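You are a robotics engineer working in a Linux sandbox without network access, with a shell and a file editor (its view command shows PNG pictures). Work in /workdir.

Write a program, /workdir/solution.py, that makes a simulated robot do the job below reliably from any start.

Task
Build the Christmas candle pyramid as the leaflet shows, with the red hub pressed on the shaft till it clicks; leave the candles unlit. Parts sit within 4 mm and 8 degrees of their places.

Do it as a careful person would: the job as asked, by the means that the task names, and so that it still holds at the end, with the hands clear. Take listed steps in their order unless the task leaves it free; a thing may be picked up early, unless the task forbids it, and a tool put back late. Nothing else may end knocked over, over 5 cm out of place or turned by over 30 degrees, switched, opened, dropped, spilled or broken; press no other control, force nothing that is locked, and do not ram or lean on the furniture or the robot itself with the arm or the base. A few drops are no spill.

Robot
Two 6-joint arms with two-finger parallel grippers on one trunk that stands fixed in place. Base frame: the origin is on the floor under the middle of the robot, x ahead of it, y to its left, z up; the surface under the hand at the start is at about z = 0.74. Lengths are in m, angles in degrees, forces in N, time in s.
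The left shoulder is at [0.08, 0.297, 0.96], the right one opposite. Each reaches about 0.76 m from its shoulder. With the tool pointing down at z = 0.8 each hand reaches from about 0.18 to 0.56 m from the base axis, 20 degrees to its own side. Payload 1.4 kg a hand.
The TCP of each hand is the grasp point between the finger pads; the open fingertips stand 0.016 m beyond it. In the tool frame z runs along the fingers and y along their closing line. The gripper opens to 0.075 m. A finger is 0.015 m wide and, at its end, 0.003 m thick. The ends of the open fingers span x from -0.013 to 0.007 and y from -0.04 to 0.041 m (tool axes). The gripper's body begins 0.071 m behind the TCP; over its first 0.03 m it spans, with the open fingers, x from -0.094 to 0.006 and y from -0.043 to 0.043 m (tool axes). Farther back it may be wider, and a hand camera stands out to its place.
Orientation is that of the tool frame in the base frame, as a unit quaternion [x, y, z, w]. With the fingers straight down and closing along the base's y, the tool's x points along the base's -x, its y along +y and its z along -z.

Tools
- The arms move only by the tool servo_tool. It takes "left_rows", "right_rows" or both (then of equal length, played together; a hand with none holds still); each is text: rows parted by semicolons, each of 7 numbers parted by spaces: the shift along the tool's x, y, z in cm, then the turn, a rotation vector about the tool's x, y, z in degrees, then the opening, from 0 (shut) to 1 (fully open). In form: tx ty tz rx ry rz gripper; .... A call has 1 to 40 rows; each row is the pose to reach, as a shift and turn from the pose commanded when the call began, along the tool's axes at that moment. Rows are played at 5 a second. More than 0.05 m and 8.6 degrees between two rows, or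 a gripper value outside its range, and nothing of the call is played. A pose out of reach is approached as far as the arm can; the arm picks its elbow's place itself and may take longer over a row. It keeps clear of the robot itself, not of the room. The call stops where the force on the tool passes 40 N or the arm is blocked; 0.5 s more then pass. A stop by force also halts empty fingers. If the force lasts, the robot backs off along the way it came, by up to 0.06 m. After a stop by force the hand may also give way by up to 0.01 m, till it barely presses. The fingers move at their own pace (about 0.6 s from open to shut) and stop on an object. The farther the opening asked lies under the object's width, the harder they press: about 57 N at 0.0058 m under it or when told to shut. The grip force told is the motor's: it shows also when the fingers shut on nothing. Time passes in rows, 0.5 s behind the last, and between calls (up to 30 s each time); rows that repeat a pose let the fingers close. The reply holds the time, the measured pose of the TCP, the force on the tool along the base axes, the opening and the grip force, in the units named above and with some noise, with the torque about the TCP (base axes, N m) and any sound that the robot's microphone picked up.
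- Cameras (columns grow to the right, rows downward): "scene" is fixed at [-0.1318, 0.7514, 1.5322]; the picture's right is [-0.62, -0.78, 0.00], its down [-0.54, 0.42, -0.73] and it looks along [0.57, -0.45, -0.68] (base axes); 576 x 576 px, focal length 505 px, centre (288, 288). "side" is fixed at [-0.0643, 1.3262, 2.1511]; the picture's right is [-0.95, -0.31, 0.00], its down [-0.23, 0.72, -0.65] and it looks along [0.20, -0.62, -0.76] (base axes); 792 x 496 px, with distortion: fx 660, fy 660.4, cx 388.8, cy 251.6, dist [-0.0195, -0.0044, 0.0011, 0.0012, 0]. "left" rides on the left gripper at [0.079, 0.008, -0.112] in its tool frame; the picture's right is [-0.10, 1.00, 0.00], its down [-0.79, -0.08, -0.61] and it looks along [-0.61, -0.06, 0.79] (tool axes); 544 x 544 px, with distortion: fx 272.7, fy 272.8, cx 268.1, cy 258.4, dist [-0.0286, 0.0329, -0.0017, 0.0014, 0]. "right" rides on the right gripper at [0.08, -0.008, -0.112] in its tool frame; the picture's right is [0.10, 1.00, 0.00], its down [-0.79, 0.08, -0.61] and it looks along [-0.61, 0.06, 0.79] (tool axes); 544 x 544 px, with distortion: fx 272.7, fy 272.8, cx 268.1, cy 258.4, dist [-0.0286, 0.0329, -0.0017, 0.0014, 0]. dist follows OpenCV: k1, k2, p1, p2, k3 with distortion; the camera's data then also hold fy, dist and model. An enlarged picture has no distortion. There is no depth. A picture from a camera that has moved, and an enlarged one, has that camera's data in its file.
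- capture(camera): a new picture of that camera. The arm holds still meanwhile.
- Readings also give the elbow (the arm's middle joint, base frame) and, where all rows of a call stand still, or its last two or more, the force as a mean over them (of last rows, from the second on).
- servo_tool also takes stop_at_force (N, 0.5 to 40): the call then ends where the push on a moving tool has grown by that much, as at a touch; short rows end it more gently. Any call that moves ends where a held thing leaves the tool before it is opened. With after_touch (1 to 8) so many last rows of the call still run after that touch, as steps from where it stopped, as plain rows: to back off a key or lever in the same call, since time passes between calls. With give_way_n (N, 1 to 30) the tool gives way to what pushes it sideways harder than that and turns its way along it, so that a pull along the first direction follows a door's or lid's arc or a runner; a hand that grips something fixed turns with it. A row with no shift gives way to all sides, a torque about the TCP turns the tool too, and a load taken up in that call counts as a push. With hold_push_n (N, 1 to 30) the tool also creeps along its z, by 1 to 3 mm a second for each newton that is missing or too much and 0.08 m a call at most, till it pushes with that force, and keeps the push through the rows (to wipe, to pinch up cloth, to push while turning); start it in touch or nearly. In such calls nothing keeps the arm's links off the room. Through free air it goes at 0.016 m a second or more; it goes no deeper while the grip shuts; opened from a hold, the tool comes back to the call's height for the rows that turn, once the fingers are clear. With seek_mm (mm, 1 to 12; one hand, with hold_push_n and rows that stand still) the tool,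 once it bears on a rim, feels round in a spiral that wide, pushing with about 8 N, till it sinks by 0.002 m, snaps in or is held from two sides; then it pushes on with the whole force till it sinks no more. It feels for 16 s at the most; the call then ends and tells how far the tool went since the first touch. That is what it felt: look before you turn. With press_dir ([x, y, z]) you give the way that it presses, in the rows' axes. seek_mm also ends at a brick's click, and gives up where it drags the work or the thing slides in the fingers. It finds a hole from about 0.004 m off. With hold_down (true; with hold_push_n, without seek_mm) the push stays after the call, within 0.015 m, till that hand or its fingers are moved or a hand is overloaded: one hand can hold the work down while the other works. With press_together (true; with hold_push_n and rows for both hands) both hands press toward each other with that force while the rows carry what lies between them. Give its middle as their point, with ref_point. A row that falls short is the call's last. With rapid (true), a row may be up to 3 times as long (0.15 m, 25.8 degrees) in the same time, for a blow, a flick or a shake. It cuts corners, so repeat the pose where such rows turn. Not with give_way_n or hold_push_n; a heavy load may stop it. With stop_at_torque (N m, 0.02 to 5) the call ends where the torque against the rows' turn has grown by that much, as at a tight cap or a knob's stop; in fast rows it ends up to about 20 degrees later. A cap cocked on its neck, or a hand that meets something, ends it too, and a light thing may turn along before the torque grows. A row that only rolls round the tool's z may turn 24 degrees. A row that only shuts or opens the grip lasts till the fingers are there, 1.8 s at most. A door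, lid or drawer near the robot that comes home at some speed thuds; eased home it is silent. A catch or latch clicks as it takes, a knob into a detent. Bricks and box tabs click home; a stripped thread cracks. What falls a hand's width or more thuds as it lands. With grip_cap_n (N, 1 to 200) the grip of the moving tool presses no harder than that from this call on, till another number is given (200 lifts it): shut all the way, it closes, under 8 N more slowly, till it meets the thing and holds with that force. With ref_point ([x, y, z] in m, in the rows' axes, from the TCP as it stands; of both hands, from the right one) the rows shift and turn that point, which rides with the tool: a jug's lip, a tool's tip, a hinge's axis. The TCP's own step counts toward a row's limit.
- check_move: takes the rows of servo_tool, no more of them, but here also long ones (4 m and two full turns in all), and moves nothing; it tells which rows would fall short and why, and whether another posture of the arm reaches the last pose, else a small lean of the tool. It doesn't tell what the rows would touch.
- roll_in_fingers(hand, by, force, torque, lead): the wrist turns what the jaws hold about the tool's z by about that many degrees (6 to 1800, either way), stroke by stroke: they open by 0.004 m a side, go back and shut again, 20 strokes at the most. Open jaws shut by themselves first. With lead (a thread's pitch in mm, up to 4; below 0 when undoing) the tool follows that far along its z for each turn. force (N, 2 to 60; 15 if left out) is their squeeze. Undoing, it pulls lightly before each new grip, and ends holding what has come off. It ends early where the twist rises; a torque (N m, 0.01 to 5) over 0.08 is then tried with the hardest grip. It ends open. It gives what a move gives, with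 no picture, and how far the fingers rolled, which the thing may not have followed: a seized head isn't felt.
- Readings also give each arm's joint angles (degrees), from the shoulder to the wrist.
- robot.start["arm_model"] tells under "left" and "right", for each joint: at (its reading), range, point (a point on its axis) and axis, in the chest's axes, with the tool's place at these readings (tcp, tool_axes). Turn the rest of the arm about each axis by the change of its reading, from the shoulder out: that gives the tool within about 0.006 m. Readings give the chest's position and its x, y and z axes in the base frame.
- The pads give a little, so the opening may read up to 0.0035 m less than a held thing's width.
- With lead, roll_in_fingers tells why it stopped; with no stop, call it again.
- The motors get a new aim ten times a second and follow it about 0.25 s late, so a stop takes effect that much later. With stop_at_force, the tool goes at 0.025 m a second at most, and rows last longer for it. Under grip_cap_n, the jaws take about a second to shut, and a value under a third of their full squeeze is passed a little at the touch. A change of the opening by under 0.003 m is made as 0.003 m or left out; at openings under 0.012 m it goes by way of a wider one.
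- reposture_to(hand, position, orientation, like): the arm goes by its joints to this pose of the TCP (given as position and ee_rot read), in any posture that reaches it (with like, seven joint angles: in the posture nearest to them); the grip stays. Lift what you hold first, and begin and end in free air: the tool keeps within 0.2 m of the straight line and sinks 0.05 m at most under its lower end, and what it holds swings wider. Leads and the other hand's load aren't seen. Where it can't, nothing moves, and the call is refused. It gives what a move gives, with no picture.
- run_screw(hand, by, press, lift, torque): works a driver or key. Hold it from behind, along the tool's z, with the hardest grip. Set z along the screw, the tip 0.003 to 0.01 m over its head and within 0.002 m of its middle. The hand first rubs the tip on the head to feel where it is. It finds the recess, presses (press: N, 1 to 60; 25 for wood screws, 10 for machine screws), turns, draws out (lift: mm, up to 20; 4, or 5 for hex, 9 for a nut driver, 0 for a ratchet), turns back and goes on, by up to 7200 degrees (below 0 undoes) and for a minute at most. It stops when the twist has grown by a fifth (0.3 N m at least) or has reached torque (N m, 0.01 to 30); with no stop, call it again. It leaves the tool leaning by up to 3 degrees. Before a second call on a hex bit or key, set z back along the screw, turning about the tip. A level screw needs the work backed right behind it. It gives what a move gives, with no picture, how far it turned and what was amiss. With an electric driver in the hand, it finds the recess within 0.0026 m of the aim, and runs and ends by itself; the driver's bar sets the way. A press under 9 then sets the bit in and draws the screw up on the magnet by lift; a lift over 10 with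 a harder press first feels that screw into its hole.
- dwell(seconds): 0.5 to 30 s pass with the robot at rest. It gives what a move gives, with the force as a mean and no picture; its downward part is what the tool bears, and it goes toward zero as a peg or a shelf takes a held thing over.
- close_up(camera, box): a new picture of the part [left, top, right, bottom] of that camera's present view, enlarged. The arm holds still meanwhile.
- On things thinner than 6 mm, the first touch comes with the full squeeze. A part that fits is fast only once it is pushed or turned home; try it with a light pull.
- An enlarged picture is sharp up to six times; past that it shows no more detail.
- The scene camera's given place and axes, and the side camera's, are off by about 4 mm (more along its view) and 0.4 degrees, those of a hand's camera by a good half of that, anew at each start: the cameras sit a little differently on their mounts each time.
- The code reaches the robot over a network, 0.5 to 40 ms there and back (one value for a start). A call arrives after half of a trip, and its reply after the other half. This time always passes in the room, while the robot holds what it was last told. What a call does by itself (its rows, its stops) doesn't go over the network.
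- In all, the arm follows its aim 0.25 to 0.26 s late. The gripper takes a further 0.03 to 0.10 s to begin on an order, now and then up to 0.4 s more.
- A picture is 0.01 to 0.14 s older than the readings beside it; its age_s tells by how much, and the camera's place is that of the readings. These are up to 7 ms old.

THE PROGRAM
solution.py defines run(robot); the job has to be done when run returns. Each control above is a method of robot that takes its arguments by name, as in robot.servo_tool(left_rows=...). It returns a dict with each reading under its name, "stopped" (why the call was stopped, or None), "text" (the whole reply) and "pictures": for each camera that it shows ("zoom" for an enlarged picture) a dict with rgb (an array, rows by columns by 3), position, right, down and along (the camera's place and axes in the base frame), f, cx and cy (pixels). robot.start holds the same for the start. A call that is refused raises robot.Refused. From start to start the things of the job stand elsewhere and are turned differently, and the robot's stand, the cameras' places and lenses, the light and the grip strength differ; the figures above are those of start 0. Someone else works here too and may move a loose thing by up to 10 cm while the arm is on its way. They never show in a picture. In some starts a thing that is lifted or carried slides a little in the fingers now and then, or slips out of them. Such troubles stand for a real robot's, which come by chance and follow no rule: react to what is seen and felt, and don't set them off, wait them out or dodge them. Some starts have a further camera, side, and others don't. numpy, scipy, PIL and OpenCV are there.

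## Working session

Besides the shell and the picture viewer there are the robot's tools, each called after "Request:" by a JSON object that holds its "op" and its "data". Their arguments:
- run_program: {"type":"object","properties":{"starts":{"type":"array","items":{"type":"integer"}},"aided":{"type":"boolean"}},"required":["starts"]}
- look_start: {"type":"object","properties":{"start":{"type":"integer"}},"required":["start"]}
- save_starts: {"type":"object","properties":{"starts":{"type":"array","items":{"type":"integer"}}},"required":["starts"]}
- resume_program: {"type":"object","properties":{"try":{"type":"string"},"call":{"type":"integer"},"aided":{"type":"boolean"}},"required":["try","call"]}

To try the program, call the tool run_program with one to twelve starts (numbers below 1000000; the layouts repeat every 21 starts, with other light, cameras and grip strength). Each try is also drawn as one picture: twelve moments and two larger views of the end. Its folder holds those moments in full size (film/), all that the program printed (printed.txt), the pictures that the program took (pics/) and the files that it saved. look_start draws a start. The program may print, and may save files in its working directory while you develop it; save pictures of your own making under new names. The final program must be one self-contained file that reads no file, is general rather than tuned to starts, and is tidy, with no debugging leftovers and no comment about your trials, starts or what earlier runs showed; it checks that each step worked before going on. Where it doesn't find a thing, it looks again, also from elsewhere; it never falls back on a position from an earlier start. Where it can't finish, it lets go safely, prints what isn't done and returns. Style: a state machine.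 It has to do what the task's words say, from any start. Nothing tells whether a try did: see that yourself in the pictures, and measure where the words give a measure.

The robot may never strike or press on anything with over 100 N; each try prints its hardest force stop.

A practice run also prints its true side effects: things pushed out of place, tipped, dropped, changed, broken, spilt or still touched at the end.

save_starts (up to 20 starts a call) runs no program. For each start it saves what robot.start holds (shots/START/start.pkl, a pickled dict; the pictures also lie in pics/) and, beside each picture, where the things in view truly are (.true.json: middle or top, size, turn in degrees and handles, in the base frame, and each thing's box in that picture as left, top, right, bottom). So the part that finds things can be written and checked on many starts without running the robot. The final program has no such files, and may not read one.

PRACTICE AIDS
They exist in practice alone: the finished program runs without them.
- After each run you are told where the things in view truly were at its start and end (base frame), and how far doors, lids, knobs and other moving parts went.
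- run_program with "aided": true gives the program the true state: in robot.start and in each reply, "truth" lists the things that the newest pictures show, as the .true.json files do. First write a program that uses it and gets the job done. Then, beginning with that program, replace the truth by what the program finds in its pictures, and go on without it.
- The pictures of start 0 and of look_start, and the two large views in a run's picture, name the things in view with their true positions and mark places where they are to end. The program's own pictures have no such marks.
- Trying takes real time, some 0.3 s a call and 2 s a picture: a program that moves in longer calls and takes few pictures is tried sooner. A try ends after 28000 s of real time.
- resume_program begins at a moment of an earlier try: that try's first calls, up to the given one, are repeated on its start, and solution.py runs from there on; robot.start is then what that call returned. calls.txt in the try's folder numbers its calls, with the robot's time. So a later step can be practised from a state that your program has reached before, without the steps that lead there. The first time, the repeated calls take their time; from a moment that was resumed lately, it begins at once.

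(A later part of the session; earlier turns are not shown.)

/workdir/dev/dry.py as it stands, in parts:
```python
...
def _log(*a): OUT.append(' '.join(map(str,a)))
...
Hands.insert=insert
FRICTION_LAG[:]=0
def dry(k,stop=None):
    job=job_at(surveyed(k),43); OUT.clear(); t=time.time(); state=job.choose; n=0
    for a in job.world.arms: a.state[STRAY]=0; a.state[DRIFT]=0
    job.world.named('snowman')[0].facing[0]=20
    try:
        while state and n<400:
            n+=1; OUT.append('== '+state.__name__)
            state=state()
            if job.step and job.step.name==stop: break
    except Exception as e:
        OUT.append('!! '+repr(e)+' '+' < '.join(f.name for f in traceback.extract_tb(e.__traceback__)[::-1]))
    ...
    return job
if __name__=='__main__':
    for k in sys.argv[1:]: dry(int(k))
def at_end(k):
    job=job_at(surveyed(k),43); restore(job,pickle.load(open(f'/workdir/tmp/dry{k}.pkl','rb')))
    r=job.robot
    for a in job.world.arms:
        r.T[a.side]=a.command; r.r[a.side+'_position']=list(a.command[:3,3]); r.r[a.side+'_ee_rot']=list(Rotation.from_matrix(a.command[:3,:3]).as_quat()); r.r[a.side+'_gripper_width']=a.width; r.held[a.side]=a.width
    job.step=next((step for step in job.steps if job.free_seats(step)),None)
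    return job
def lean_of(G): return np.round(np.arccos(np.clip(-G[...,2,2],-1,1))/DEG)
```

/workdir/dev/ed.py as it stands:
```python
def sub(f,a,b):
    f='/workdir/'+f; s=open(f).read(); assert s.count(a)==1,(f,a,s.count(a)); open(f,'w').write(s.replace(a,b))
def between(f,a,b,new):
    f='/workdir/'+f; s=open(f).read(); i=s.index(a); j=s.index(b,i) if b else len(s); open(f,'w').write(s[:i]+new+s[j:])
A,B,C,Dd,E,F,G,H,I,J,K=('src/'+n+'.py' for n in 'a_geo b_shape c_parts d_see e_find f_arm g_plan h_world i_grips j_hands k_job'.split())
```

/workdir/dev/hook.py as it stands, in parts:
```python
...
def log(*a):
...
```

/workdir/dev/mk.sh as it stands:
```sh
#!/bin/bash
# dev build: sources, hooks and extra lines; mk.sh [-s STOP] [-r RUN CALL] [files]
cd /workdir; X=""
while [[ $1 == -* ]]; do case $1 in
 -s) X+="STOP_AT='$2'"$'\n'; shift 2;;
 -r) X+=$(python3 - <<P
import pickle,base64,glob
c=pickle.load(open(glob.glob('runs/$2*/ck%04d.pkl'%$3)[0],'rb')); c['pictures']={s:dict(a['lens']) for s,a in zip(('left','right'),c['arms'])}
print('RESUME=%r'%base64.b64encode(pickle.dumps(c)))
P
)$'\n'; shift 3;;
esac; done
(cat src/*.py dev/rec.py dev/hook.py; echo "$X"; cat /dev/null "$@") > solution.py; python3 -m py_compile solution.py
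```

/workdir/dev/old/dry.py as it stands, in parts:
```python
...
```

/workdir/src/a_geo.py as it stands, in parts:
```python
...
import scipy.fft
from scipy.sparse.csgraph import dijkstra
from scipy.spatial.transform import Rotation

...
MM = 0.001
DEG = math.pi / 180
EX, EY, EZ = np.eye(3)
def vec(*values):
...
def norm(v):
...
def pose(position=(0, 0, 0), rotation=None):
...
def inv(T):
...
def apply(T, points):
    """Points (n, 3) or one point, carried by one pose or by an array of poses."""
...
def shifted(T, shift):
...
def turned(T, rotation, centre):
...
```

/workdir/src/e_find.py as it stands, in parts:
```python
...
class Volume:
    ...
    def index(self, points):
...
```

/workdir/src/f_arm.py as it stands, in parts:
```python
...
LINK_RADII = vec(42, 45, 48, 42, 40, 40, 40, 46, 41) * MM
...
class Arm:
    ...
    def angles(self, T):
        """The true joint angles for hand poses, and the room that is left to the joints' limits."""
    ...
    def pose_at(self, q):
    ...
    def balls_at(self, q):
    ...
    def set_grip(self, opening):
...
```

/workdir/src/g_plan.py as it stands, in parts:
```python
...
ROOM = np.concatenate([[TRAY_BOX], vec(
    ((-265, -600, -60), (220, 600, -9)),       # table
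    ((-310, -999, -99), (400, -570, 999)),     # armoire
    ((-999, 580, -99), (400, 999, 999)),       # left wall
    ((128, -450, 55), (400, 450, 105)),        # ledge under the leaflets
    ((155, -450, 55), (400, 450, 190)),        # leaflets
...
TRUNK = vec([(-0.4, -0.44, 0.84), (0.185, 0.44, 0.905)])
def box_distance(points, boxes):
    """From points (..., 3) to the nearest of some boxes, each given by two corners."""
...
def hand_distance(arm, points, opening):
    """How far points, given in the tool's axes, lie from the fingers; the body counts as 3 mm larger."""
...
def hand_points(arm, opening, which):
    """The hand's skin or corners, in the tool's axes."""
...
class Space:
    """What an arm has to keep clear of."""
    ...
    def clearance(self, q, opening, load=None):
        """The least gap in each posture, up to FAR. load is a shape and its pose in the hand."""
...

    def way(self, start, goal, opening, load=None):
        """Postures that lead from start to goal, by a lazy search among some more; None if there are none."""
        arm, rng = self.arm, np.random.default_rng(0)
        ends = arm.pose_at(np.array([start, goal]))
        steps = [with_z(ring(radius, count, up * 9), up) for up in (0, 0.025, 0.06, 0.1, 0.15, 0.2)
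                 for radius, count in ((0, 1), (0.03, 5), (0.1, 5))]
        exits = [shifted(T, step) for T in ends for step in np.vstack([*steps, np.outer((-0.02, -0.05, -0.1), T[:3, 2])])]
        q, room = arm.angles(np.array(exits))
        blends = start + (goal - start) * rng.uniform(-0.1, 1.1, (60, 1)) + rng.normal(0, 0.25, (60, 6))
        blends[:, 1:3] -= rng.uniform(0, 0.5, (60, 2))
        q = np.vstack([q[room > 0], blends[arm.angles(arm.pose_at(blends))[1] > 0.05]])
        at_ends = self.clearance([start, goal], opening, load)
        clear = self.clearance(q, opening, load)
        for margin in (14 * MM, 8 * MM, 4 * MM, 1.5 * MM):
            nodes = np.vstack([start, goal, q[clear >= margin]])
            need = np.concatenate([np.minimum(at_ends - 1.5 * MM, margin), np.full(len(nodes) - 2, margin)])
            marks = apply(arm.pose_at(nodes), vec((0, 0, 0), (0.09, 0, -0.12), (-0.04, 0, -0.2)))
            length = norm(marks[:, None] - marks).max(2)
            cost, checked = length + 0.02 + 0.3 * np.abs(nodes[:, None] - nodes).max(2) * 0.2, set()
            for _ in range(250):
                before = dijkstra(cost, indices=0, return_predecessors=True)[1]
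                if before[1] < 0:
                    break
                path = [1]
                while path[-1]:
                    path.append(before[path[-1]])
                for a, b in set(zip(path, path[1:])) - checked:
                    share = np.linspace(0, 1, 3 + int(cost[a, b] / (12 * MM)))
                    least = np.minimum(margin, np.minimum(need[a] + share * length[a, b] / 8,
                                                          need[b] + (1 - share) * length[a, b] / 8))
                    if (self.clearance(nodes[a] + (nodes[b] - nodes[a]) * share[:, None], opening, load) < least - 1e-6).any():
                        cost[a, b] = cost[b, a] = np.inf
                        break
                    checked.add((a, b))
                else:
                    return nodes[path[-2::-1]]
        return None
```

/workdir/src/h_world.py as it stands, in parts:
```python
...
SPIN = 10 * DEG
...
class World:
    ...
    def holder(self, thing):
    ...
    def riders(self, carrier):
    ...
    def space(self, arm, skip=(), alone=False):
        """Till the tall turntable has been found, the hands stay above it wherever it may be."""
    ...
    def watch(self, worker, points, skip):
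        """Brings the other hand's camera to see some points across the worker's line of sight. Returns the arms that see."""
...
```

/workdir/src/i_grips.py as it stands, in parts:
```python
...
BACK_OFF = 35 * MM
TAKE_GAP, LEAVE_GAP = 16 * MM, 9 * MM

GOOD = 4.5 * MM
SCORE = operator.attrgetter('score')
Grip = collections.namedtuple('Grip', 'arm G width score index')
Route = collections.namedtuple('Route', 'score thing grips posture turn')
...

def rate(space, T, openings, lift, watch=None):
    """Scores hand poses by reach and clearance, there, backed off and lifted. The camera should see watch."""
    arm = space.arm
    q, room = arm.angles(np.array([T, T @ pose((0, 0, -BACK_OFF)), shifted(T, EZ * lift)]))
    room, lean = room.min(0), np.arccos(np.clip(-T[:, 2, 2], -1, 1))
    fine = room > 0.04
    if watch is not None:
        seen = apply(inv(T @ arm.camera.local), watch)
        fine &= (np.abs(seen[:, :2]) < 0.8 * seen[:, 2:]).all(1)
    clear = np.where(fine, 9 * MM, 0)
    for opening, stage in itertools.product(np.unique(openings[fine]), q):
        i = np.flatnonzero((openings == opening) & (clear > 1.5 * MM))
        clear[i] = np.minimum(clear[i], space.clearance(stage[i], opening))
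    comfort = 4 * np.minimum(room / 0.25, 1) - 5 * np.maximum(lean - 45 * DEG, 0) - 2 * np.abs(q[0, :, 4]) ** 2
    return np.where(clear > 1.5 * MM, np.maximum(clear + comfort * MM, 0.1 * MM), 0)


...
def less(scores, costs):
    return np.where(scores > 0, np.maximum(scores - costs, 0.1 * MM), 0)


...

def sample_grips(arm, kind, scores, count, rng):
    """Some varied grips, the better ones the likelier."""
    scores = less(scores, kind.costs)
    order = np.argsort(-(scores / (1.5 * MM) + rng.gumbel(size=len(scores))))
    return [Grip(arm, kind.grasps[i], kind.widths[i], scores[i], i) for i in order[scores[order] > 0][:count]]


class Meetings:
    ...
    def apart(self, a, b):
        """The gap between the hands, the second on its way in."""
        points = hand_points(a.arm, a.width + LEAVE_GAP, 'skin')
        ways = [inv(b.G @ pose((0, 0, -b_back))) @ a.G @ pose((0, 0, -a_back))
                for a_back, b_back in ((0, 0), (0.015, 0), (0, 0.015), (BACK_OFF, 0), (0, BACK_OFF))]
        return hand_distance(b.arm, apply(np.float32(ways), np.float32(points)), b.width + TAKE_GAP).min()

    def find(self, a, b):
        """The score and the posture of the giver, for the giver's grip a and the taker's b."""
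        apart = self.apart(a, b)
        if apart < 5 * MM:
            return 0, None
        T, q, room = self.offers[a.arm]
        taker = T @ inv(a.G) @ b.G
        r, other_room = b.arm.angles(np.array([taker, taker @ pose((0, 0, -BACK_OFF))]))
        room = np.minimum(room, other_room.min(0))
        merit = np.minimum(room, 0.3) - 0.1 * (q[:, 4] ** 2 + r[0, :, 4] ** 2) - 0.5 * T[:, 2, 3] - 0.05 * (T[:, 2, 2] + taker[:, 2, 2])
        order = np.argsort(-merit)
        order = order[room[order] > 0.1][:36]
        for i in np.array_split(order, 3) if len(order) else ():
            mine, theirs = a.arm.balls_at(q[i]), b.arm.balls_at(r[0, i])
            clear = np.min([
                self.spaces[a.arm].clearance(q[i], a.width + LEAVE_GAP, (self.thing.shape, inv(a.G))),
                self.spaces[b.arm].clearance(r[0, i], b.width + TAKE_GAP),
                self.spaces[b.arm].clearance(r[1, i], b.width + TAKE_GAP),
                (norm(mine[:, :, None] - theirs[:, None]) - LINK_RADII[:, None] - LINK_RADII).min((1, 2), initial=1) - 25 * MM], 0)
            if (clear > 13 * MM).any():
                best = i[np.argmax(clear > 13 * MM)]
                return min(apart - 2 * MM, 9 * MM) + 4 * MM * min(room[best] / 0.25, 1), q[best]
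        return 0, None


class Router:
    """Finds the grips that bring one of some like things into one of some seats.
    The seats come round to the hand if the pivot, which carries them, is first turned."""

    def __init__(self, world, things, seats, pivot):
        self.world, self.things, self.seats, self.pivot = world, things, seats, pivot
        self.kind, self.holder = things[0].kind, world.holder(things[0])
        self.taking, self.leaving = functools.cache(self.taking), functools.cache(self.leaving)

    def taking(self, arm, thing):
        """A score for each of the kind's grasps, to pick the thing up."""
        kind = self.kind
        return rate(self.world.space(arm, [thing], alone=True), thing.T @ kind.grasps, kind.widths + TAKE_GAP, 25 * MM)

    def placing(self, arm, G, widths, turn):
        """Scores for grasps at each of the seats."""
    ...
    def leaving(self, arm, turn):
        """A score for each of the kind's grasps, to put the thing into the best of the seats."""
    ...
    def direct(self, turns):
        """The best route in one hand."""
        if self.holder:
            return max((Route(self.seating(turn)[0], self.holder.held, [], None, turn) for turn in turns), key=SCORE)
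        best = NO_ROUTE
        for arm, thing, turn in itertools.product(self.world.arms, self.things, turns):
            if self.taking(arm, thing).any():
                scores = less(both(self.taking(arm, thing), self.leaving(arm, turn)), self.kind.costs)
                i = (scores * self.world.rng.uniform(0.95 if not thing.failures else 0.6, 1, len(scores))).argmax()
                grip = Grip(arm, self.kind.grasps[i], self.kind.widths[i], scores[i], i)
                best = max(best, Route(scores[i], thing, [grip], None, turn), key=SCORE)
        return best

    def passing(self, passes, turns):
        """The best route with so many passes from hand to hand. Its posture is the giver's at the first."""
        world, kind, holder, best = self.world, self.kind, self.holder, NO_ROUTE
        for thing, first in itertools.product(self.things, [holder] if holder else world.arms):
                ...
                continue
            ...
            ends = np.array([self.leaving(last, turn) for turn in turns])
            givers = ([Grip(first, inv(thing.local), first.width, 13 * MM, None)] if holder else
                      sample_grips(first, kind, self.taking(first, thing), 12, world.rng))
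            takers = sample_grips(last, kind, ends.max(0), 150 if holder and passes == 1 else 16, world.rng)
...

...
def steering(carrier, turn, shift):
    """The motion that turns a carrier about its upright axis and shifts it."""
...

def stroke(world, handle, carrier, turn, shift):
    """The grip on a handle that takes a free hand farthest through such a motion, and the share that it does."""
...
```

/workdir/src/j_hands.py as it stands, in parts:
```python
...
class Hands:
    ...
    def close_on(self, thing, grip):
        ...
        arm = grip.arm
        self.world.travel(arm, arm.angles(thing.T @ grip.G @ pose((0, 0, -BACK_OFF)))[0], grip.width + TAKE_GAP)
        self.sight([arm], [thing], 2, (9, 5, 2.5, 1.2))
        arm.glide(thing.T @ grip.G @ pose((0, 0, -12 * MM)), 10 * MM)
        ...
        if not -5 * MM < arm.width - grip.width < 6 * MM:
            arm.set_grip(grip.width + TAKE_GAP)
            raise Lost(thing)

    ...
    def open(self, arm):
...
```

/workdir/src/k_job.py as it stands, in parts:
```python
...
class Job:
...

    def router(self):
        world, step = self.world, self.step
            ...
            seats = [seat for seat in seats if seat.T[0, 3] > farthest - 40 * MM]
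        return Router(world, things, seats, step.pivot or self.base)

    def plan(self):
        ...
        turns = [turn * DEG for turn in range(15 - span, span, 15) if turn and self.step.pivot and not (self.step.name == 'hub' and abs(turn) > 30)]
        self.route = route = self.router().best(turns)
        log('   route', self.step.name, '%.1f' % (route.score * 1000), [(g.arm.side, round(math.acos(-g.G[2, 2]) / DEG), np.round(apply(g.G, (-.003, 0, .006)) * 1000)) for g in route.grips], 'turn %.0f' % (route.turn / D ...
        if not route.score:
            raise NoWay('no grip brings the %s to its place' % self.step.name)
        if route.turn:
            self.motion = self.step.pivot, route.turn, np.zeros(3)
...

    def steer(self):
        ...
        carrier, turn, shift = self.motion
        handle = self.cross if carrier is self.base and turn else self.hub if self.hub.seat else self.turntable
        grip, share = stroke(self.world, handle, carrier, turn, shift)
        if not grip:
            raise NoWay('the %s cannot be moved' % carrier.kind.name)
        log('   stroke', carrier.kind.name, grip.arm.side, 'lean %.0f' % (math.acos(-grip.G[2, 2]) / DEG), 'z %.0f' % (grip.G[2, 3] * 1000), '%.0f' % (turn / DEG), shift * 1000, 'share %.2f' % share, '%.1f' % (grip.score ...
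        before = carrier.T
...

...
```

```bash
cd /workdir/dev && export OMP_NUM_THREADS=1 OPENBLAS_NUM_THREADS=1 && python3 - <<'E'
from ed import *
between(G,"    def way(self",None,'''    def way(self, start, goal, opening, load=None):
        """Postures that lead from start to goal, found by growing a tree from each; None if there are none.
        The longer the search takes, the less room it asks for."""
        arm, rng, ends = self.arm, np.random.default_rng(0), np.array([start, goal])
        at_ends = np.minimum(self.clearance(ends, opening, load), 14 * MM) - 1.5 * MM

        def marks(q):
            return apply(arm.pose_at(q), vec((0, 0, 0), (0.09, 0, -0.12), (-0.04, 0, -0.2)))

        def apart(a, b):
            return norm(marks(a) - marks(b)).max(-1) + 0.06 * np.abs(a - b).max(-1)

        def advance(a, b, margin):
            """b if the straight way to it is free, or else a posture well short of what is in the way."""
            q = a + (b - a) * np.linspace(0, 1, 3 + int(apart(a, b) / (12 * MM)))[:, None]
            need = np.minimum(margin, (at_ends + apart(q[:, None], ends) / 8).min(1))
            for k in range(1, len(q), 6):
                tight = self.clearance(q[k:k + 6], opening, load) < need[k:k + 6]
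                if tight.any():
                    return q[int((k + tight.argmax() - 1) * 0.7)]
            return b

        def grow(tree, target, margin):
            branch = tree[apart(np.array([branch[-1] for branch in tree]), target).argmin()]
            reached = advance(branch[-1], target, margin)
            if reached is target or apart(reached, branch[-1]) > 10 * MM:
                tree.append(branch + [reached])
                return tree[-1]
            return branch

        def targets(end):
            """Postures around an end and, in turn, ones that are drawn back from the work."""
            yield end
            for size in itertools.cycle((0.04, 0.1, 0.06, 0.15)):
                T = arm.pose_at(end)
                step = (rng.normal(0, 0.5, 3) * (1, 1, 0) + EZ * rng.random() - T[:3, 2] * rng.random()) * size
                near = shifted(T, step)
                q = start + (goal - start) * rng.uniform(-0.1, 1.1) + rng.normal(0, 0.2, 6)
                q[1:3] += rng.uniform(-1, 0), rng.uniform(-0.4, 0.7)
                yield from (q for q, room in map(arm.angles, (near, arm.pose_at(q))) if room > 0.02)

        trees, sources = [[[start]], [[goal]]], [targets(start), targets(goal)]
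        for k, margin in enumerate(np.repeat(vec(14, 8, 4, 1.5) * MM, (40, 60, 80, 150))):
            own = grow(trees[k % 2], next(sources[k % 2]), margin)
            other = grow(trees[1 - k % 2], own[-1], margin)
            if other[-1] is own[-1]:
                path = (own + other[-2::-1])[::-1 if k % 2 else 1]
                way = [0]
                while way[-1] < len(path) - 1:
                    way.append(next((i for i in range(len(path) - 1, way[-1] + 1, -1)
                                     if advance(path[way[-1]], path[i], max(margin, 8 * MM)) is path[i]), way[-1] + 1))
                return np.array(path)[way[1:]]
        return None
''')
sub(A,"from scipy.sparse.csgraph import dijkstra\n","")
E
cat >> dry.py <<'E'
E
python3 - <<'E'
s=open('dry.py').read()
s=s.replace("FRICTION_LAG[:]=0\n","""FRICTION_LAG[:]=0
_way=Space.way
def way(self,a,b,*k):
    t=time.time(); r=_way(self,a,b,*k); t=time.time()-t
    if r is not None:
        q=np.vstack([np.linspace(u,v,25) for u,v in zip([a,*r],r)]); c=self.clearance(q,*k)
        if t>1.5 or len(r)>4 or c.min()<min(c[0],c[-1],.008)-.002: _log('      way %.1fs n=%d min %.1f ends %.1f %.1f'%(t,len(r),c.min()*1e3,c[0]*1e3,c[-1]*1e3))
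    else: _log('      no way %.1fs'%t,self.clearance([a,b],*k)*1000)
    return r
Space.way=way
""")
i=s.index("if __name__"); j=s.index("def at_end"); s=s[:i]+s[j:]+s[i:j]
open('dry.py','w').write(s)
E
(timeout 550 python3 dry.py 6 > ../tmp/o1 & timeout 550 python3 dry.py 0 > ../tmp/o2; wait); cat ../tmp/o1 ../tmp/o2; grep -v 'eyes\|\[\] turn 0' ../tmp/dry6.txt | cut -c1-170
```

```text
6 kit 583 161 seated 17 over 1 steer 2 calls 354 pics 443 34s paddle !! NoWay('no grip brings the paddle to its place') plan < dry
0 kit 502 212 seated 18 over 0 steer 3 calls 370 pics 464 42s paddle !! NoWay('no grip brings the paddle to its place') plan < dry
   route turntable 10.6 [('right', 60, array([ 2.,  1., 98.]))] turn 0 0.3s
   put right lean 60 [-0.09  0.04  6.  ] 10.6
   route snowman 11.4 [('left', 15, array([ 0.,  0., 45.]))] turn 0 0.5s
   put left lean 15 [-34.99   0.18  22.09] 11.2
   route tree 11.2 [('left', 30, array([ 2., -1., 36.]))] turn 0 1.5s
   put left lean 30 [17.56 30.41 22.13] 11.6
   route tree 7.4 [('right', 60, array([-3., -1., 50.]))] turn 0 0.9s
   put right lean 60 [ 17.46 -30.22  22.11] 8.0
   route pillar 13.0 [('left', 42, array([  0.,  -0., 118.]))] turn 0 1.4s
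   put left lean 42 [51.92 51.98  8.  ] 13.0
   route pillar 11.2 [('left', 42, array([ -0.,   0., 118.]))] turn 0 0.9s
   put left lean 42 [ 51.85 -51.96   8.  ] 11.1
   route pillar 13.0 [('left', 36, array([ -0.,  -0., 118.]))] turn 0 0.9s
   put left lean 36 [-52.09 -51.89   8.  ] 13.0
   route pillar 13.0 [('left', 30, array([-0.,  0., 68.]))] turn 0 0.5s
   put left lean 30 [-52.03  52.05   8.  ] 13.0
   route cross 12.2 [('left', 48, array([-2.,  1., 22.]))] turn 0 0.2s
   put left lean 48 [ -0.09   0.04 134.  ] 12.7
   route candle 13.0 [('left', 36, array([-0., -0., 56.]))] turn 0 4.0s
   put left lean 36 [-85.09   0.1    6.  ] 12.9
   route candle 12.5 [('left', 30, array([ 0., -0., 56.]))] turn 0 2.9s
   put left lean 30 [-0.03 85.04  6.  ] 12.5
      way 0.2s n=5 min 11.0 ends 11.0 13.0
   route candle 12.4 [('right', 48, array([ 0.,  0., 56.]))] turn 0 1.9s
   put right lean 48 [ -0.14 -84.96   6.  ] 12.4
   route candle 9.4 [('left', 30, array([-0.,  0., 56.]))] turn 75 3.4s
   stroke base left lean 36 z 26 75 [0. 0. 0.] share 1.00 12.5
   moved [0.04 0.01 0.  ] [ 0.  0. 75.]
   route candle 12.0 [('left', 30, array([ 1., -1., 40.]))] turn 0 1.0s
   put left lean 30 [22.01 82.15  6.  ] 12.5
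   route hub 9.1 [('right', 12, array([-0., -0., 31.])), ('left', 150, array([-0., -0.,  9.])), ('right', 90, array([ 2., -0., 29.]))] turn 0 1.3s
   route hub 6.6 [('right', 12, array([ 0.,  0., 31.])), ('left', 90, array([-1., -1., 10.]))] turn 0 0.3s
   put left lean 90 [ -0.07   0.1  170.11] 8.6
   route paddle 9.0 [('left', 54, array([34.,  0., 22.]))] turn 0 0.4s
   put left lean 54 [ 18.28  -4.84 176.13] 12.2
   route paddle 6.3 [('left', 54, array([34.,  0., 22.]))] turn 0 0.3s
   put left lean 54 [  4.82 -18.26 176.12] 8.3
   route paddle 8.0 [('left', 42, array([35.,  0., 23.]))] turn -60 2.5s
   stroke turntable left lean 54 z 12 -60 [0. 0. 0.] share 1.00 10.5
   moved [-0.  0.  0.] [  0.  -0. -60.]
   route paddle 8.9 [('left', 42, array([35.,  0., 23.]))] turn 0 0.2s
   put left lean 42 [ 18.19  -4.84 176.14] 12.6
!! NoWay('no grip brings the paddle to its place') plan < dry
```

```bash
cd /workdir/dev && export OMP_NUM_THREADS=1 OPENBLAS_NUM_THREADS=1 && cat > t1.py <<'E'
from dry import *
for L in map(int,sys.argv[1:]):
  job=at_end(L); w=job.world; R=job.router(); k=R.kind
  print('layout',L,[np.round(s.T[:3,3]*1000) for s in R.seats])
  if R.holder: print('held by',R.holder.side,lean_of(inv(R.holder.held.local)))
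  for t in R.things:
    print(t.T[:3,3]*1000,'x',t.T[:3,0],'z',t.T[:3,2])
    for a in w.arms:
        s=R.taking(a,t); print('   ',a.side,(s>0).sum(),'%.1f'%(s.max()*1000),[(np.round(G[:3,2],1).tolist()) for G in k.grasps[s>0][:4]])
  for a in w.arms:
    for turn in range(-180,180,60):
        s=R.leaving(a,turn*DEG); print('  leave',a.side,turn,(s>0).sum(),'%.1f'%(s.max()*1000),end='')
    print()
E
python3 t1.py 6 0
```

```text
layout 6 [array([ 13.,  14., 176.]), array([ -5.,  18., 176.]), array([-18.,   5., 176.])]
[-163.72  237.62   18.4 ] x [ 0.97 -0.16 -0.17] z [0.23 0.52 0.82]
    left 0 0.0 []
    right 0 0.0 []
[-269.92  238.12  -17.38] x [0.56 0.83 0.03] z [-0.48  0.3   0.83]
    left 0 0.0 []
    right 0 0.0 []
[112.89 311.78   0.06] x [-0.91  0.41 -0.03] z [0.03 0.14 0.99]
    left 0 0.0 []
    right 0 0.0 []
  leave left -180 24 7.9  leave left -120 4 9.0  leave left -60 20 10.0  leave left 0 39 13.0  leave left 60 65 10.5  leave left 120 54 9.4
  leave right -180 42 7.0  leave right -120 1 0.1  leave right -60 0 0.0  leave right 0 3 7.2  leave right 60 34 9.1  leave right 120 73 8.1
layout 0 [array([ -3.,  18., 176.]), array([-18.,   6., 176.])]
[-75.59 131.85   2.71] x [ 0.31  0.94 -0.15] z [-0.47  0.29  0.83]
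    left 0 0.0 []
    right 0 0.0 []
[-219.31  376.78   -5.56] x [ 1.   -0.02 -0.07] z [0.05 0.78 0.62]
    left 0 0.0 []
    right 0 0.0 []
  leave left -180 23 8.3  leave left -120 15 9.4  leave left -60 32 10.1  leave left 0 17 13.0  leave left 60 18 10.4  leave left 120 46 9.0
  leave right -180 6 3.0  leave right -120 0 0.0  leave right -60 0 0.0  leave right 0 3 3.6  leave right 60 26 9.1  leave right 120 33 8.0
```

```bash
cd /workdir/dev && export OMP_NUM_THREADS=1 OPENBLAS_NUM_THREADS=1 && python3 - <<'E'
from ed import *
between(H,"    stem = [((x, 0, 18.3)","    return {kind.name","""    stem = [((x, 0, 18.3), 10.3 + 3.5 * askew, depth, roll, 2.5 * askew + (x > 30) + (depth > 9))
            for x in (22, 38) for depth in (7, 11) for roll in range(0, 180, 15)
            for askew in [abs(math.sin(2 * roll * DEG)) ** 0.7]]
""")
E
cat > all.sh <<'E'
#!/bin/bash
cd /workdir/dev; export OMP_NUM_THREADS=1 OPENBLAS_NUM_THREADS=1
(python3 dry.py ${A:-0 2 4 6 8 10 12 14 16 18 20} > ../tmp/o1 2>&1 & python3 dry.py ${B:-1 3 5 7 9 11 13 15 17 19} > ../tmp/o2 2>&1; wait); sort -n ../tmp/o1 ../tmp/o2 | cut -c1-190
E
chmod +x all.sh; python3 t1.py 6 0; A="0 6" B="1 3" ./all.sh
```

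```text
layout 6 [array([ 13.,  14., 176.]), array([ -5.,  18., 176.]), array([-18.,   5., 176.])]
[-163.72  237.62   18.4 ] x [ 0.97 -0.16 -0.17] z [0.23 0.52 0.82]
    left 19 8.6 [[0.0, 0.5, -0.9], [0.1, 0.5, -0.9], [0.2, 0.5, -0.8], [0.3, 0.5, -0.8]]
    right 0 0.0 []
[-269.92  238.12  -17.38] x [0.56 0.83 0.03] z [-0.48  0.3   0.83]
    left 19 11.6 [[-0.3, 0.2, -0.9], [0.0, 0.3, -1.0], [-0.5, 0.2, -0.8], [-0.3, 0.2, -0.9]]
    right 0 0.0 []
[112.89 311.78   0.06] x [-0.91  0.41 -0.03] z [0.03 0.14 0.99]
    left 7 8.3 [[-0.7, -0.2, -0.7], [-0.5, -0.4, -0.8], [-0.7, -0.4, -0.6], [-0.7, -0.2, -0.7]]
    right 0 0.0 []
  leave left -180 203 8.4  leave left -120 79 9.4  leave left -60 179 10.5  leave left 0 280 13.0  leave left 60 374 10.5  leave left 120 341 9.4
  leave right -180 179 7.0  leave right -120 30 7.5  leave right -60 0 0.0  leave right 0 65 12.2  leave right 60 178 9.7  leave right 120 304 8.6
layout 0 [array([ -3.,  18., 176.]), array([-18.,   6., 176.])]
[-75.59 131.85   2.71] x [ 0.31  0.94 -0.15] z [-0.47  0.29  0.83]
    left 0 0.0 []
    right 0 0.0 []
[-219.31  376.78   -5.56] x [ 1.   -0.02 -0.07] z [0.05 0.78 0.62]
    left 15 6.6 [[0.0, 0.5, -0.9], [0.1, 0.5, -0.9], [0.2, 0.5, -0.8], [0.3, 0.5, -0.8]]
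    right 0 0.0 []
  leave left -180 164 8.4  leave left -120 95 9.4  leave left -60 197 10.5  leave left 0 242 13.0  leave left 60 215 10.4  leave left 120 281 9.4
  leave right -180 57 7.3  leave right -120 0 0.0  leave right -60 0 0.0  leave right 0 64 12.8  leave right 60 162 10.4  leave right 120 145 9.2
0 kit 502 212 seated 18 over 0 steer 4 calls 372 pics 464 80s paddle !! NoWay('the turntable cannot be moved') steer < dry
1 kit 460 11 seated 19 over 1 steer 1 calls 387 pics 485 55s paddle !! NoWay('no grip brings the paddle to its place') plan < dry
3 kit 586 214 seated 17 over 1 steer 5 calls 371 pics 455 47s paddle !! NoWay('the turntable cannot be moved') steer < dry
6 kit 583 161 seated 19 over 1 steer 2 calls 385 pics 485 40s paddle !! NoWay('the turntable cannot be moved') steer < dry
```

```bash
cd /workdir/dev && for k in 0 3 6 1; do echo L$k; grep -v 'eyes\|moved' ../tmp/dry$k.txt | sed -n '/route hub/,$p' | cut -c1-170; done; export OMP_NUM_THREADS=1 OPENBLAS_NUM_THREADS=1; python3 t1.py 1
```

```text
L0
   route hub 13.0 [('left', 18, array([-0.,  0., 31.]))] turn 0 0.3s
   route hub 13.0 [] turn 0 0.0s
   put left lean 18 [ -0.26  -0.31 169.89] 13.0
   route paddle 8.6 [('left', 42, array([35.,  0., 23.]))] turn 0 2.1s
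   route paddle 12.6 [] turn 0 0.0s
   put left lean 42 [ 15.11 -11.2  175.84] 12.8
   route paddle 8.6 [('left', 42, array([35.,  0., 23.]))] turn 0 1.8s
   route paddle 12.6 [] turn 0 0.0s
   put left lean 42 [ 16.8    7.73 175.83] 12.6
   route paddle 7.7 [('left', 30, array([36.,  0., 23.]))] turn 30 14.5s
   stroke turntable left lean 42 z 13 30 [0. 0. 0.] share 1.00 12.9
   route paddle 7.9 [('left', 30, array([36.,  0., 23.]))] turn 0 1.5s
   route paddle 12.7 [] turn 0 0.0s
   put left lean 30 [  7.52 -17.59 175.86] 12.7
   route paddle 6.7 [('left', 30, array([36.,  0., 23.]))] turn 60 11.0s
   stroke turntable left lean 54 z 12 60 [0. 0. 0.] share 1.00 10.5
   route paddle 7.0 [('left', 30, array([36.,  0., 23.]))] turn 0 1.2s
   route paddle 12.7 [] turn 0 0.0s
   put left lean 30 [  7.59 -17.76 175.87] 12.7
      way 0.3s n=5 min 4.0 ends 8.4 4.0
   route paddle 3.4 [('left', 32, array([22., -3., 23.]))] turn 15 11.3s
L3
   route hub 7.3 [('right', 15, array([-0.,  1., 31.])), ('left', 60, array([ 0., -1., 11.]))] turn 0 0.7s
   route hub 8.8 [('right', 15, array([-0.,  1., 31.])), ('left', 60, array([-0., -1., 11.]))] turn 0 0.3s
   route hub 11.6 [] turn 0 0.0s
   put left lean 60 [ -0.38   0.3  169.81] 11.6
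   route paddle 8.7 [('left', 42, array([35.,  0., 23.]))] turn 0 1.7s
   route paddle 12.9 [] turn 0 0.0s
   put left lean 42 [ 18.17   3.59 175.69] 12.9
   route paddle 8.6 [('left', 48, array([35.,  0., 22.]))] turn 0 1.3s
   route paddle 12.1 [] turn 0 0.0s
   put left lean 48 [ 11.65 -14.26 175.67] 12.1
   route paddle 5.2 [('left', 45, array([23., -4., 22.]))] turn 0 1.1s
   route paddle 8.6 [] turn 0 0.0s
   put left lean 45 [ -7.06 -17.54 175.68] 8.6
   route paddle 6.7 [('left', 42, array([35.,  0., 23.]))] turn -60 9.6s
   stroke turntable left lean 60 z 11 -60 [0. 0. 0.] share 0.50 4.9
   stroke turntable left lean 45 z 17 -30 [0. 0. 0.] share 0.25 4.5
L6
   route hub 9.1 [('right', 12, array([-0., -0., 31.])), ('left', 150, array([-0., -0.,  9.])), ('right', 90, array([ 2., -0., 29.]))] turn 0 1.2s
   route hub 6.6 [('right', 12, array([ 0.,  0., 31.])), ('left', 90, array([-1., -1., 10.]))] turn 0 0.3s
   route hub 8.6 [] turn 0 0.0s
   put left lean 90 [ -0.07   0.1  170.11] 8.6
   route paddle 9.0 [('left', 54, array([34.,  0., 22.]))] turn 0 1.7s
   route paddle 12.2 [] turn 0 0.0s
   put left lean 54 [ 18.28  -4.84 176.13] 12.2
   route paddle 6.3 [('left', 54, array([34.,  0., 22.]))] turn 0 1.3s
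   route paddle 8.3 [] turn 0 0.0s
   put left lean 54 [  4.82 -18.26 176.12] 8.3
   route paddle 6.2 [('left', 33, array([25., -1., 22.]))] turn 0 0.9s
   route paddle 8.5 [] turn 0 0.0s
   put left lean 33 [-13.52 -13.31 176.13] 8.5
   route paddle 6.0 [('left', 47, array([23.,  0., 19.]))] turn 0 0.7s
   route paddle 8.9 [] turn 0 0.0s
   put left lean 47 [-18.41   5.05 176.14] 8.9
   route paddle 5.1 [('left', 47, array([35.,  1., 22.]))] turn 0 0.5s
   route paddle 12.2 [] turn 0 0.0s
   put left lean 47 [ 13.39  13.52 176.14] 12.2
   route paddle 3.4 [('left', 31, array([38., -3., 23.]))] turn 135 5.0s
L1
   route hub 4.9 [('right', 180, array([-0.,  0.,  9.])), ('left', 24, array([-0.,  0., 11.]))] turn 0 0.7s
   route hub 11.0 [('right', 180, array([-0., -0.,  9.])), ('left', 30, array([-0.,  0., 11.]))] turn 0 0.2s
   route hub 13.0 [] turn 0 0.0s
   put left lean 30 [ -0.03   0.17 169.99] 13.0
   route paddle 8.0 [('left', 42, array([35.,  0., 23.]))] turn 0 3.7s
   route paddle 13.0 [] turn 0 0.0s
   put left lean 42 [ 15.43 -10.65 175.89] 13.0
      way 0.2s n=5 min 5.0 ends 11.0 5.0
   route paddle 7.9 [('left', 42, array([35.,  0., 23.]))] turn 0 3.1s
   route paddle 12.2 [] turn 0 0.0s
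   put left lean 42 [ -1.79 -18.68 175.9 ] 12.2
   route paddle 7.5 [('left', 48, array([35.,  0., 22.]))] turn 0 2.4s
   route paddle 11.7 [] turn 0 0.0s
   put left lean 48 [ 17.09   8.27 175.9 ] 11.7
   route paddle 4.7 [('left', 15, array([24.,  0., 23.]))] turn 0 1.5s
   route paddle 5.2 [] turn 0 0.0s
   put left lean 15 [-17.35  -7.78 175.91] 5.2
   route paddle 4.5 [('left', 15, array([39.,  1., 23.]))] turn 0 0.7s
   route paddle 10.8 [] turn 0 0.0s
   put left lean 15 [  1.52  19.17 175.91] 10.8
   route paddle 0.0 [] turn 0 0.2s
!! NoWay('no grip brings the paddle to its place') plan < dry
layout 1 [array([-16.,  11., 176.])]
[-213.21  100.13   -0.06] x [0.42 0.87 0.24] z [-0.89  0.45 -0.07]
    left 0 0.0 []
    right 0 0.0 []
  leave left -180 40 8.4  leave left -120 35 9.4  leave left -60 112 10.5  leave left 0 105 13.0  leave left 60 89 10.5  leave left 120 70 9.4
  leave right -180 80 8.4  leave right -120 31 9.4  leave right -60 27 10.4  leave right 0 114 13.0  leave right 60 100 10.4  leave right 120 65 9.4
```

```bash
cd /workdir/dev && export OMP_NUM_THREADS=1 OPENBLAS_NUM_THREADS=1 && cat >> dry.py <<'E'
E
cat > why.py <<'E'
from dry import *
def why(w,a,q,opening,skip):
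    out={}
    for t in [w.tray]+[t for t in w.things if t not in skip]:
        d=hand_distance(a,apply(inv(a.pose_at(q)),apply(t.T,t.shape.skin)),opening).min()
        if d<.005: out[getattr(getattr(t,'kind',0),'name','tray')]=round(float(d)*1000,1)
    T,balls=a.pose_at(q),a.balls_at(q); c=apply(T,hand_points(a,opening,'corners'))
    for i in range(len(ROOM)):
        for n,d in (('room',box_distance(c,ROOM[i:i+1]).min()),('roomball',(box_distance(balls,ROOM[i:i+1])-LINK_RADII).min())):
            if d<.005: out[n+str(i)]=round(float(d)*1000,1)
    d=box_distance(apply(inv(a.stand),c),TRUNK).min()-.005
    if d<.005: out['trunk']=round(float(d)*1000,1)
    d=(box_distance(apply(inv(a.stand),balls[5:]),TRUNK)-LINK_RADII[5:]).min()
    if d<.005: out['trunkball']=round(float(d)*1000,1)
    return out
if __name__=='__main__':
  for L in map(int,sys.argv[1:]):
    job=at_end(L); w=job.world; R=job.router(); k=R.kind
    for t in R.things:
        if any(R.taking(a,t).any() for a in w.arms): continue
        print('L',L,k.name,t.T[:3,3]*1000,'x',t.T[:3,0],'z',t.T[:3,2])
        for a in w.arms:
            T=t.T@k.grasps; q,room=a.angles(np.array([T,T@pose((0,0,-BACK_OFF)),shifted(T,EZ*.025)])); room=room.min(0); ok=np.flatnonzero(room>.04)
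            sp=w.space(a,[t],alone=True); c=np.array([[sp.clearance(q[s,i],k.widths[i]+TAKE_GAP)[0] for s in range(3)] for i in ok]).reshape(-1,3)
            print(' ',a.side,len(ok))
            for j in np.argsort(-c.min(1))[:4]:
                i=ok[j]; print('    ',c[j]*1000,'z',T[i,:3,2],'x',T[i,:3,0],'w %.0f'%(k.widths[i]*1000),apply(k.grasps[i],(-.003,0,.008))*1000,why(w,a,q[c[j].argmin(),i],k.widths[i]+TAKE_GAP,[t]))
E
python3 why.py 0 1
```

```text
L 0 paddle [-75.59 131.85   2.71] x [ 0.31  0.94 -0.15] z [-0.47  0.29  0.83]
  left 511
     [ 0.12  2.18 10.09] z [-0.22  0.02 -0.98] x [-0.33 -0.94  0.05] w 14 [38.58 -2.18 20.48] {'tray': 0.1, 'room0': 4.8}
     [-0.06  5.88 14.46] z [-0.18  0.12 -0.98] x [-0.35 -0.93 -0.05] w 14 [38.26 -2.21 20.51] {'tray': -0.1, 'room0': 4.6}
     [-0.41  3.88 12.88] z [-0.18  0.12 -0.98] x [-0.35 -0.93 -0.05] w 14 [22.26 -2.21 20.51] {'tray': -0.4}
     [-0.78  0.88 10.88] z [-0.22  0.02 -0.98] x [-0.33 -0.94  0.05] w 14 [22.58 -2.18 20.48] {'tray': -0.8}
  right 0
L 1 paddle [-213.21  100.13   -0.06] x [0.42 0.87 0.24] z [-0.89  0.45 -0.07]
  left 350
     [ 1. 17. 17.] z [-0.18  0.06 -0.98] x [-0.39 -0.92  0.02] w 12 [39.65 -2.57 17.61] {'tray': 1.3, 'room0': 1.0}
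     [ 0.05 17.   17.  ] z [-0.27 -0.18 -0.94] x [-0.33 -0.9   0.27] w 12 [40.28 -2.07 17.74] {'tray': 1.3, 'room0': 0.0}
     [-0.73  3.95  1.36] z [-0.07  0.29 -0.95] x [-0.42 -0.87 -0.24] w 12 [38.9  -2.9  17.52] {'tray': 1.0, 'room0': -0.7, 'trunk': 1.1}
     [-0.99 17.    8.52] z [-0.27 -0.18 -0.94] x [ 0.33  0.9  -0.27] w 12 [38.72 -2.94 17.51] {'tray': 0.5, 'room0': -1.0}
  right 335
     [-0.73 17.   17.  ] z [-0.07  0.29 -0.95] x [-0.42 -0.87 -0.24] w 12 [38.9  -2.9  17.52] {'tray': 1.0, 'room0': -0.7}
     [-1.42 17.   16.56] z [-0.03  0.38 -0.92] x [-0.43 -0.84 -0.33] w 12 [38.58 -2.97 17.5 ] {'tray': 1.0, 'room0': -1.4}
     [-1.56  9.58 14.72] z [ 0.    0.82 -0.57] x [-0.52 -0.48 -0.7 ] w 13 [38.67  0.65 18.68] {'tray': -1.4, 'room0': -1.6, 'room1': -1.3}
     [-2.05  9.55 10.23] z [ 0.02  0.47 -0.88] x [-0.43 -0.79 -0.43] w 12 [38.26 -3.02 17.49] {'tray': 0.8, 'room0': -2.0}
```

```bash
cd /workdir/dev && export OMP_NUM_THREADS=1 OPENBLAS_NUM_THREADS=1 && python3 - <<'E'
from ed import *
between(H,"    stem = [((x, 0, 18.3)","    return {kind.name","""    stem = [((x, 0, 18.3), 10.3 + 3.5 * askew, depth, roll, 2.5 * askew + cost)
            for x, depth, cost in ((22, 7, 0), (36, 7, 1), (8, 11, 3), (20, 11, 1), (33, 11, 2), (46, 11, 2.5))
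            for roll in range(0, 180, 15) for askew in [abs(math.sin(2 * roll * DEG)) ** 0.7]]
""")
sub(I,"""Grip = collections.namedtuple('Grip', 'arm G width score index')""","""Grip = collections.namedtuple('Grip', 'arm G width opening score index')""")
sub(I,"TAKE_GAP, LEAVE_GAP = 16 * MM, 9 * MM\n\n","TAKE_GAP, LEAVE_GAP = 16 * MM, 9 * MM\n")
sub(I,'''def rate(space, T, openings, lift, watch=None):
    """Scores hand poses by reach and clearance, there, backed off and lifted. The camera should see watch."""''','''def rate(space, T, openings, lift, watch=None, least=1.5 * MM):
    """Scores hand poses by reach and clearance, there, backed off and lifted. The camera should see watch."""''')
sub(I,"clear = np.where(fine, 9 * MM, 0)","clear = np.where(fine, 9 * MM, least)")
sub(I,"(clear > 1.5 * MM))\n        clear[i]","(clear > least))\n        clear[i]")
sub(I,"return np.where(clear > 1.5 * MM, np.maximum(clear + comfort * MM, 0.1 * MM), 0)","return np.where(clear > least, softened(clear + comfort * MM), 0)")
sub(I,"def rate(space","""def softened(scores):
    \"\"\"Keeps poor scores in their order and above 0.\"\"\"
    return 0.7 * MM * np.logaddexp(0, scores / (0.7 * MM))


def rate(space""")
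sub(I,"np.maximum(scores - costs, 0.1 * MM), 0)","softened(scores - costs), 0)")
sub(I,'''def sample_grips(arm, kind, scores, count, rng):''','''def grip_of(arm, kind, scores, i, gap=TAKE_GAP):
    return Grip(arm, kind.grasps[i], kind.widths[i], kind.widths[i] + gap, scores[i], i)


def sample_grips(arm, kind, scores, count, rng, gap=TAKE_GAP):''')
sub(I,"[Grip(arm, kind.grasps[i], kind.widths[i], scores[i], i) for i in order","[grip_of(arm, kind, scores, i, gap) for i in order")
sub(I,"b.width + TAKE_GAP).min()","b.opening).min()")
sub(I,"clearance(r[0, i], b.width + TAKE_GAP)","clearance(r[0, i], b.opening)")
sub(I,"clearance(r[1, i], b.width + TAKE_GAP)","clearance(r[1, i], b.opening)")
sub(I,'''is first turned."""

    def __init__(self, world, things, seats, pivot):
''','''is first turned.
    In a tight place the fingers open less, and may graze what lies beside the thing."""

    def __init__(self, world, things, seats, pivot, tight=False):
        self.gap, self.least = (LEAVE_GAP, -1.5 * MM) if tight else (TAKE_GAP, 1.5 * MM)
''')
sub(I,"""        kind = self.kind
        return rate(self.world.space(arm, [thing], alone=True), thing.T @ kind.grasps, kind.widths + TAKE_GAP, 25 * MM)""","""        kind, space = self.kind, self.world.space(arm, [thing], alone=True)
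        return rate(space, thing.T @ kind.grasps, kind.widths + self.gap, 25 * MM, least=self.least)""")
sub(I,"""                grip = Grip(arm, self.kind.grasps[i], self.kind.widths[i], scores[i], i)
                best = max(best, Route(scores[i], thing, [grip], None, turn), key=SCORE)""","""                best = max(best, Route(scores[i], thing, [grip_of(arm, self.kind, scores, i, self.gap)], None, turn), key=SCORE)""")
sub(I,"Grip(first, inv(thing.local), first.width, 13 * MM, None)","Grip(first, inv(thing.local), first.width, None, 13 * MM, None)")
sub(I,"self.taking(first, thing), 12, world.rng))","self.taking(first, thing), 12, world.rng, self.gap))")
between(I,"def stroke(",None,'''def stroke(world, handles, carrier, turn, shift):
    """The handle and the grip on it that take a free hand farthest through such a motion, and the share that they do."""
    best = (0, 0, None, None)
    count = math.ceil(max(abs(turn) / SPIN, norm(shift) / (10 * MM)))
    for handle, arm in itertools.product(handles, [arm for arm in world.arms if not arm.held]):
        if best[:2] > (1, GOOD):
            break
        kind = handle.kind
        T, costs = handle.T @ kind.grasps, 2 * kind.costs + kind.grasps[:, 2, 3] * 0.05 * np.any(shift)
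        scores = rate(world.space(arm, [handle], alone=True), T, kind.widths + TAKE_GAP, 0)
        space = world.space(arm, world.riders(carrier), alone=True)
        for k in range(1, count + 1):
            i = np.flatnonzero(scores > 3 * MM)
            if len(i):
                moved = steering(carrier, turn * k / count, shift * k / count) @ T[i]
                scores[i] = np.minimum(scores[i], rate(space, moved, kind.widths[i] + LEAVE_GAP, 0))
                j = np.argmax(np.where(scores > 3 * MM, scores * world.rng.uniform(0.9, 1, len(scores)) - costs, -1))
                if scores[j] > 3 * MM and (k / count, scores[j] - costs[j]) > best[:2]:
                    best = k / count, scores[j] - costs[j], handle, grip_of(arm, kind, scores, j)
    return best[2], best[3], best[0]
''')
sub(J,"[0], grip.width + TAKE_GAP)\n        self.sight","[0], grip.opening)\n        self.sight")
sub(J,"arm.set_grip(grip.width + TAKE_GAP)","arm.set_grip(grip.opening)")
sub(K,"""        handle = self.cross if carrier is self.base and turn else self.hub if self.hub.seat else self.turntable
        grip, share = stroke(self.world, handle, carrier, turn, shift)
""","""        if carrier is self.base:
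            handles = [self.cross if turn else self.turntable]
        else:
            handles = self.world.riders(self.hub) if self.hub.seat else [self.turntable]
        handle, grip, share = stroke(self.world, handles, carrier, turn, shift)
""")
sub(K,"log('   stroke', carrier.kind.name,","log('   stroke', carrier.kind.name, handle.kind.name,")
sub(K,"def router(self):","def router(self, tight=False):")
sub(K,"step.pivot or self.base)","step.pivot or self.base, tight)")
sub(K,"""        self.route = route = self.router().best(turns)
""","""        route = self.router().best(turns)
        if route.score < 2 * MM and not any(arm.held for arm in self.world.arms):
            route = max(route, self.router(tight=True).best(turns), key=SCORE)
        self.route = route
""")
E
./all.sh
```

```text
Still running in the background as job /tmp/bash_jobs.1000/153babeae530 (pid 7380).
```

```bash
cat /tmp/bash_jobs.1000/153babeae530/stdout /tmp/bash_jobs.1000/153babeae530/stderr
```

```text
0 kit 502 212 seated 20 over 0 steer 4 calls 420 pics 518 97s None 
1 kit 460 11 seated 20 over 2 steer 1 calls 416 pics 517 68s None 
2 kit 516 59 seated 20 over 1 steer 2 calls 409 pics 514 70s None 
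3 kit 586 214 seated 20 over 1 steer 5 calls 430 pics 531 56s None 
4 kit 566 61 seated 20 over 2 steer 3 calls 428 pics 529 63s None 
5 kit 508 48 seated 20 over 1 steer 2 calls 411 pics 514 56s None 
6 kit 583 161 seated 20 over 1 steer 5 calls 435 pics 533 52s None 
7 kit 522 155 seated 20 over 1 steer 3 calls 416 pics 519 55s None 
8 kit 556 6 seated 19 over 1 steer 4 calls 408 pics 502 61s paddle !! NoWay('no grip brings the paddle to its place') plan < dry
9 kit 526 58 seated 20 over 2 steer 1 calls 414 pics 517 52s None 
10 kit 506 71 seated 20 over 3 steer 1 calls 423 pics 525 71s None 
11 kit 512 159 seated 20 over 1 steer 3 calls 418 pics 520 65s None 
12 kit 513 166 seated 20 over 1 steer 2 calls 414 pics 515 69s None 
13 kit 566 126 seated 20 over 3 steer 2 calls 428 pics 531 72s None 
14 kit 579 158 seated 20 over 2 steer 4 calls 435 pics 534 66s None 
15 kit 528 115 seated 20 over 2 steer 3 calls 423 pics 527 66s None 
16 kit 571 5 seated 20 over 2 steer 4 calls 437 pics 535 72s None 
17 kit 468 67 seated 20 over 1 steer 4 calls 430 pics 527 97s None 
18 kit 558 52 seated 20 over 1 steer 7 calls 447 pics 545 80s None 
19 kit 587 55 seated 8 over 0 steer 1 calls 169 pics 204 13s cross !! NoWay('out of reach') line < glide < insert < put < put < dry
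20 kit 571 155 seated 20 over 2 steer 4 calls 433 pics 534 65s None 
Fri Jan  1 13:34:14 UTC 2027
```

```bash
cd /workdir && dev/mk.sh
```

```text
(no output)
```

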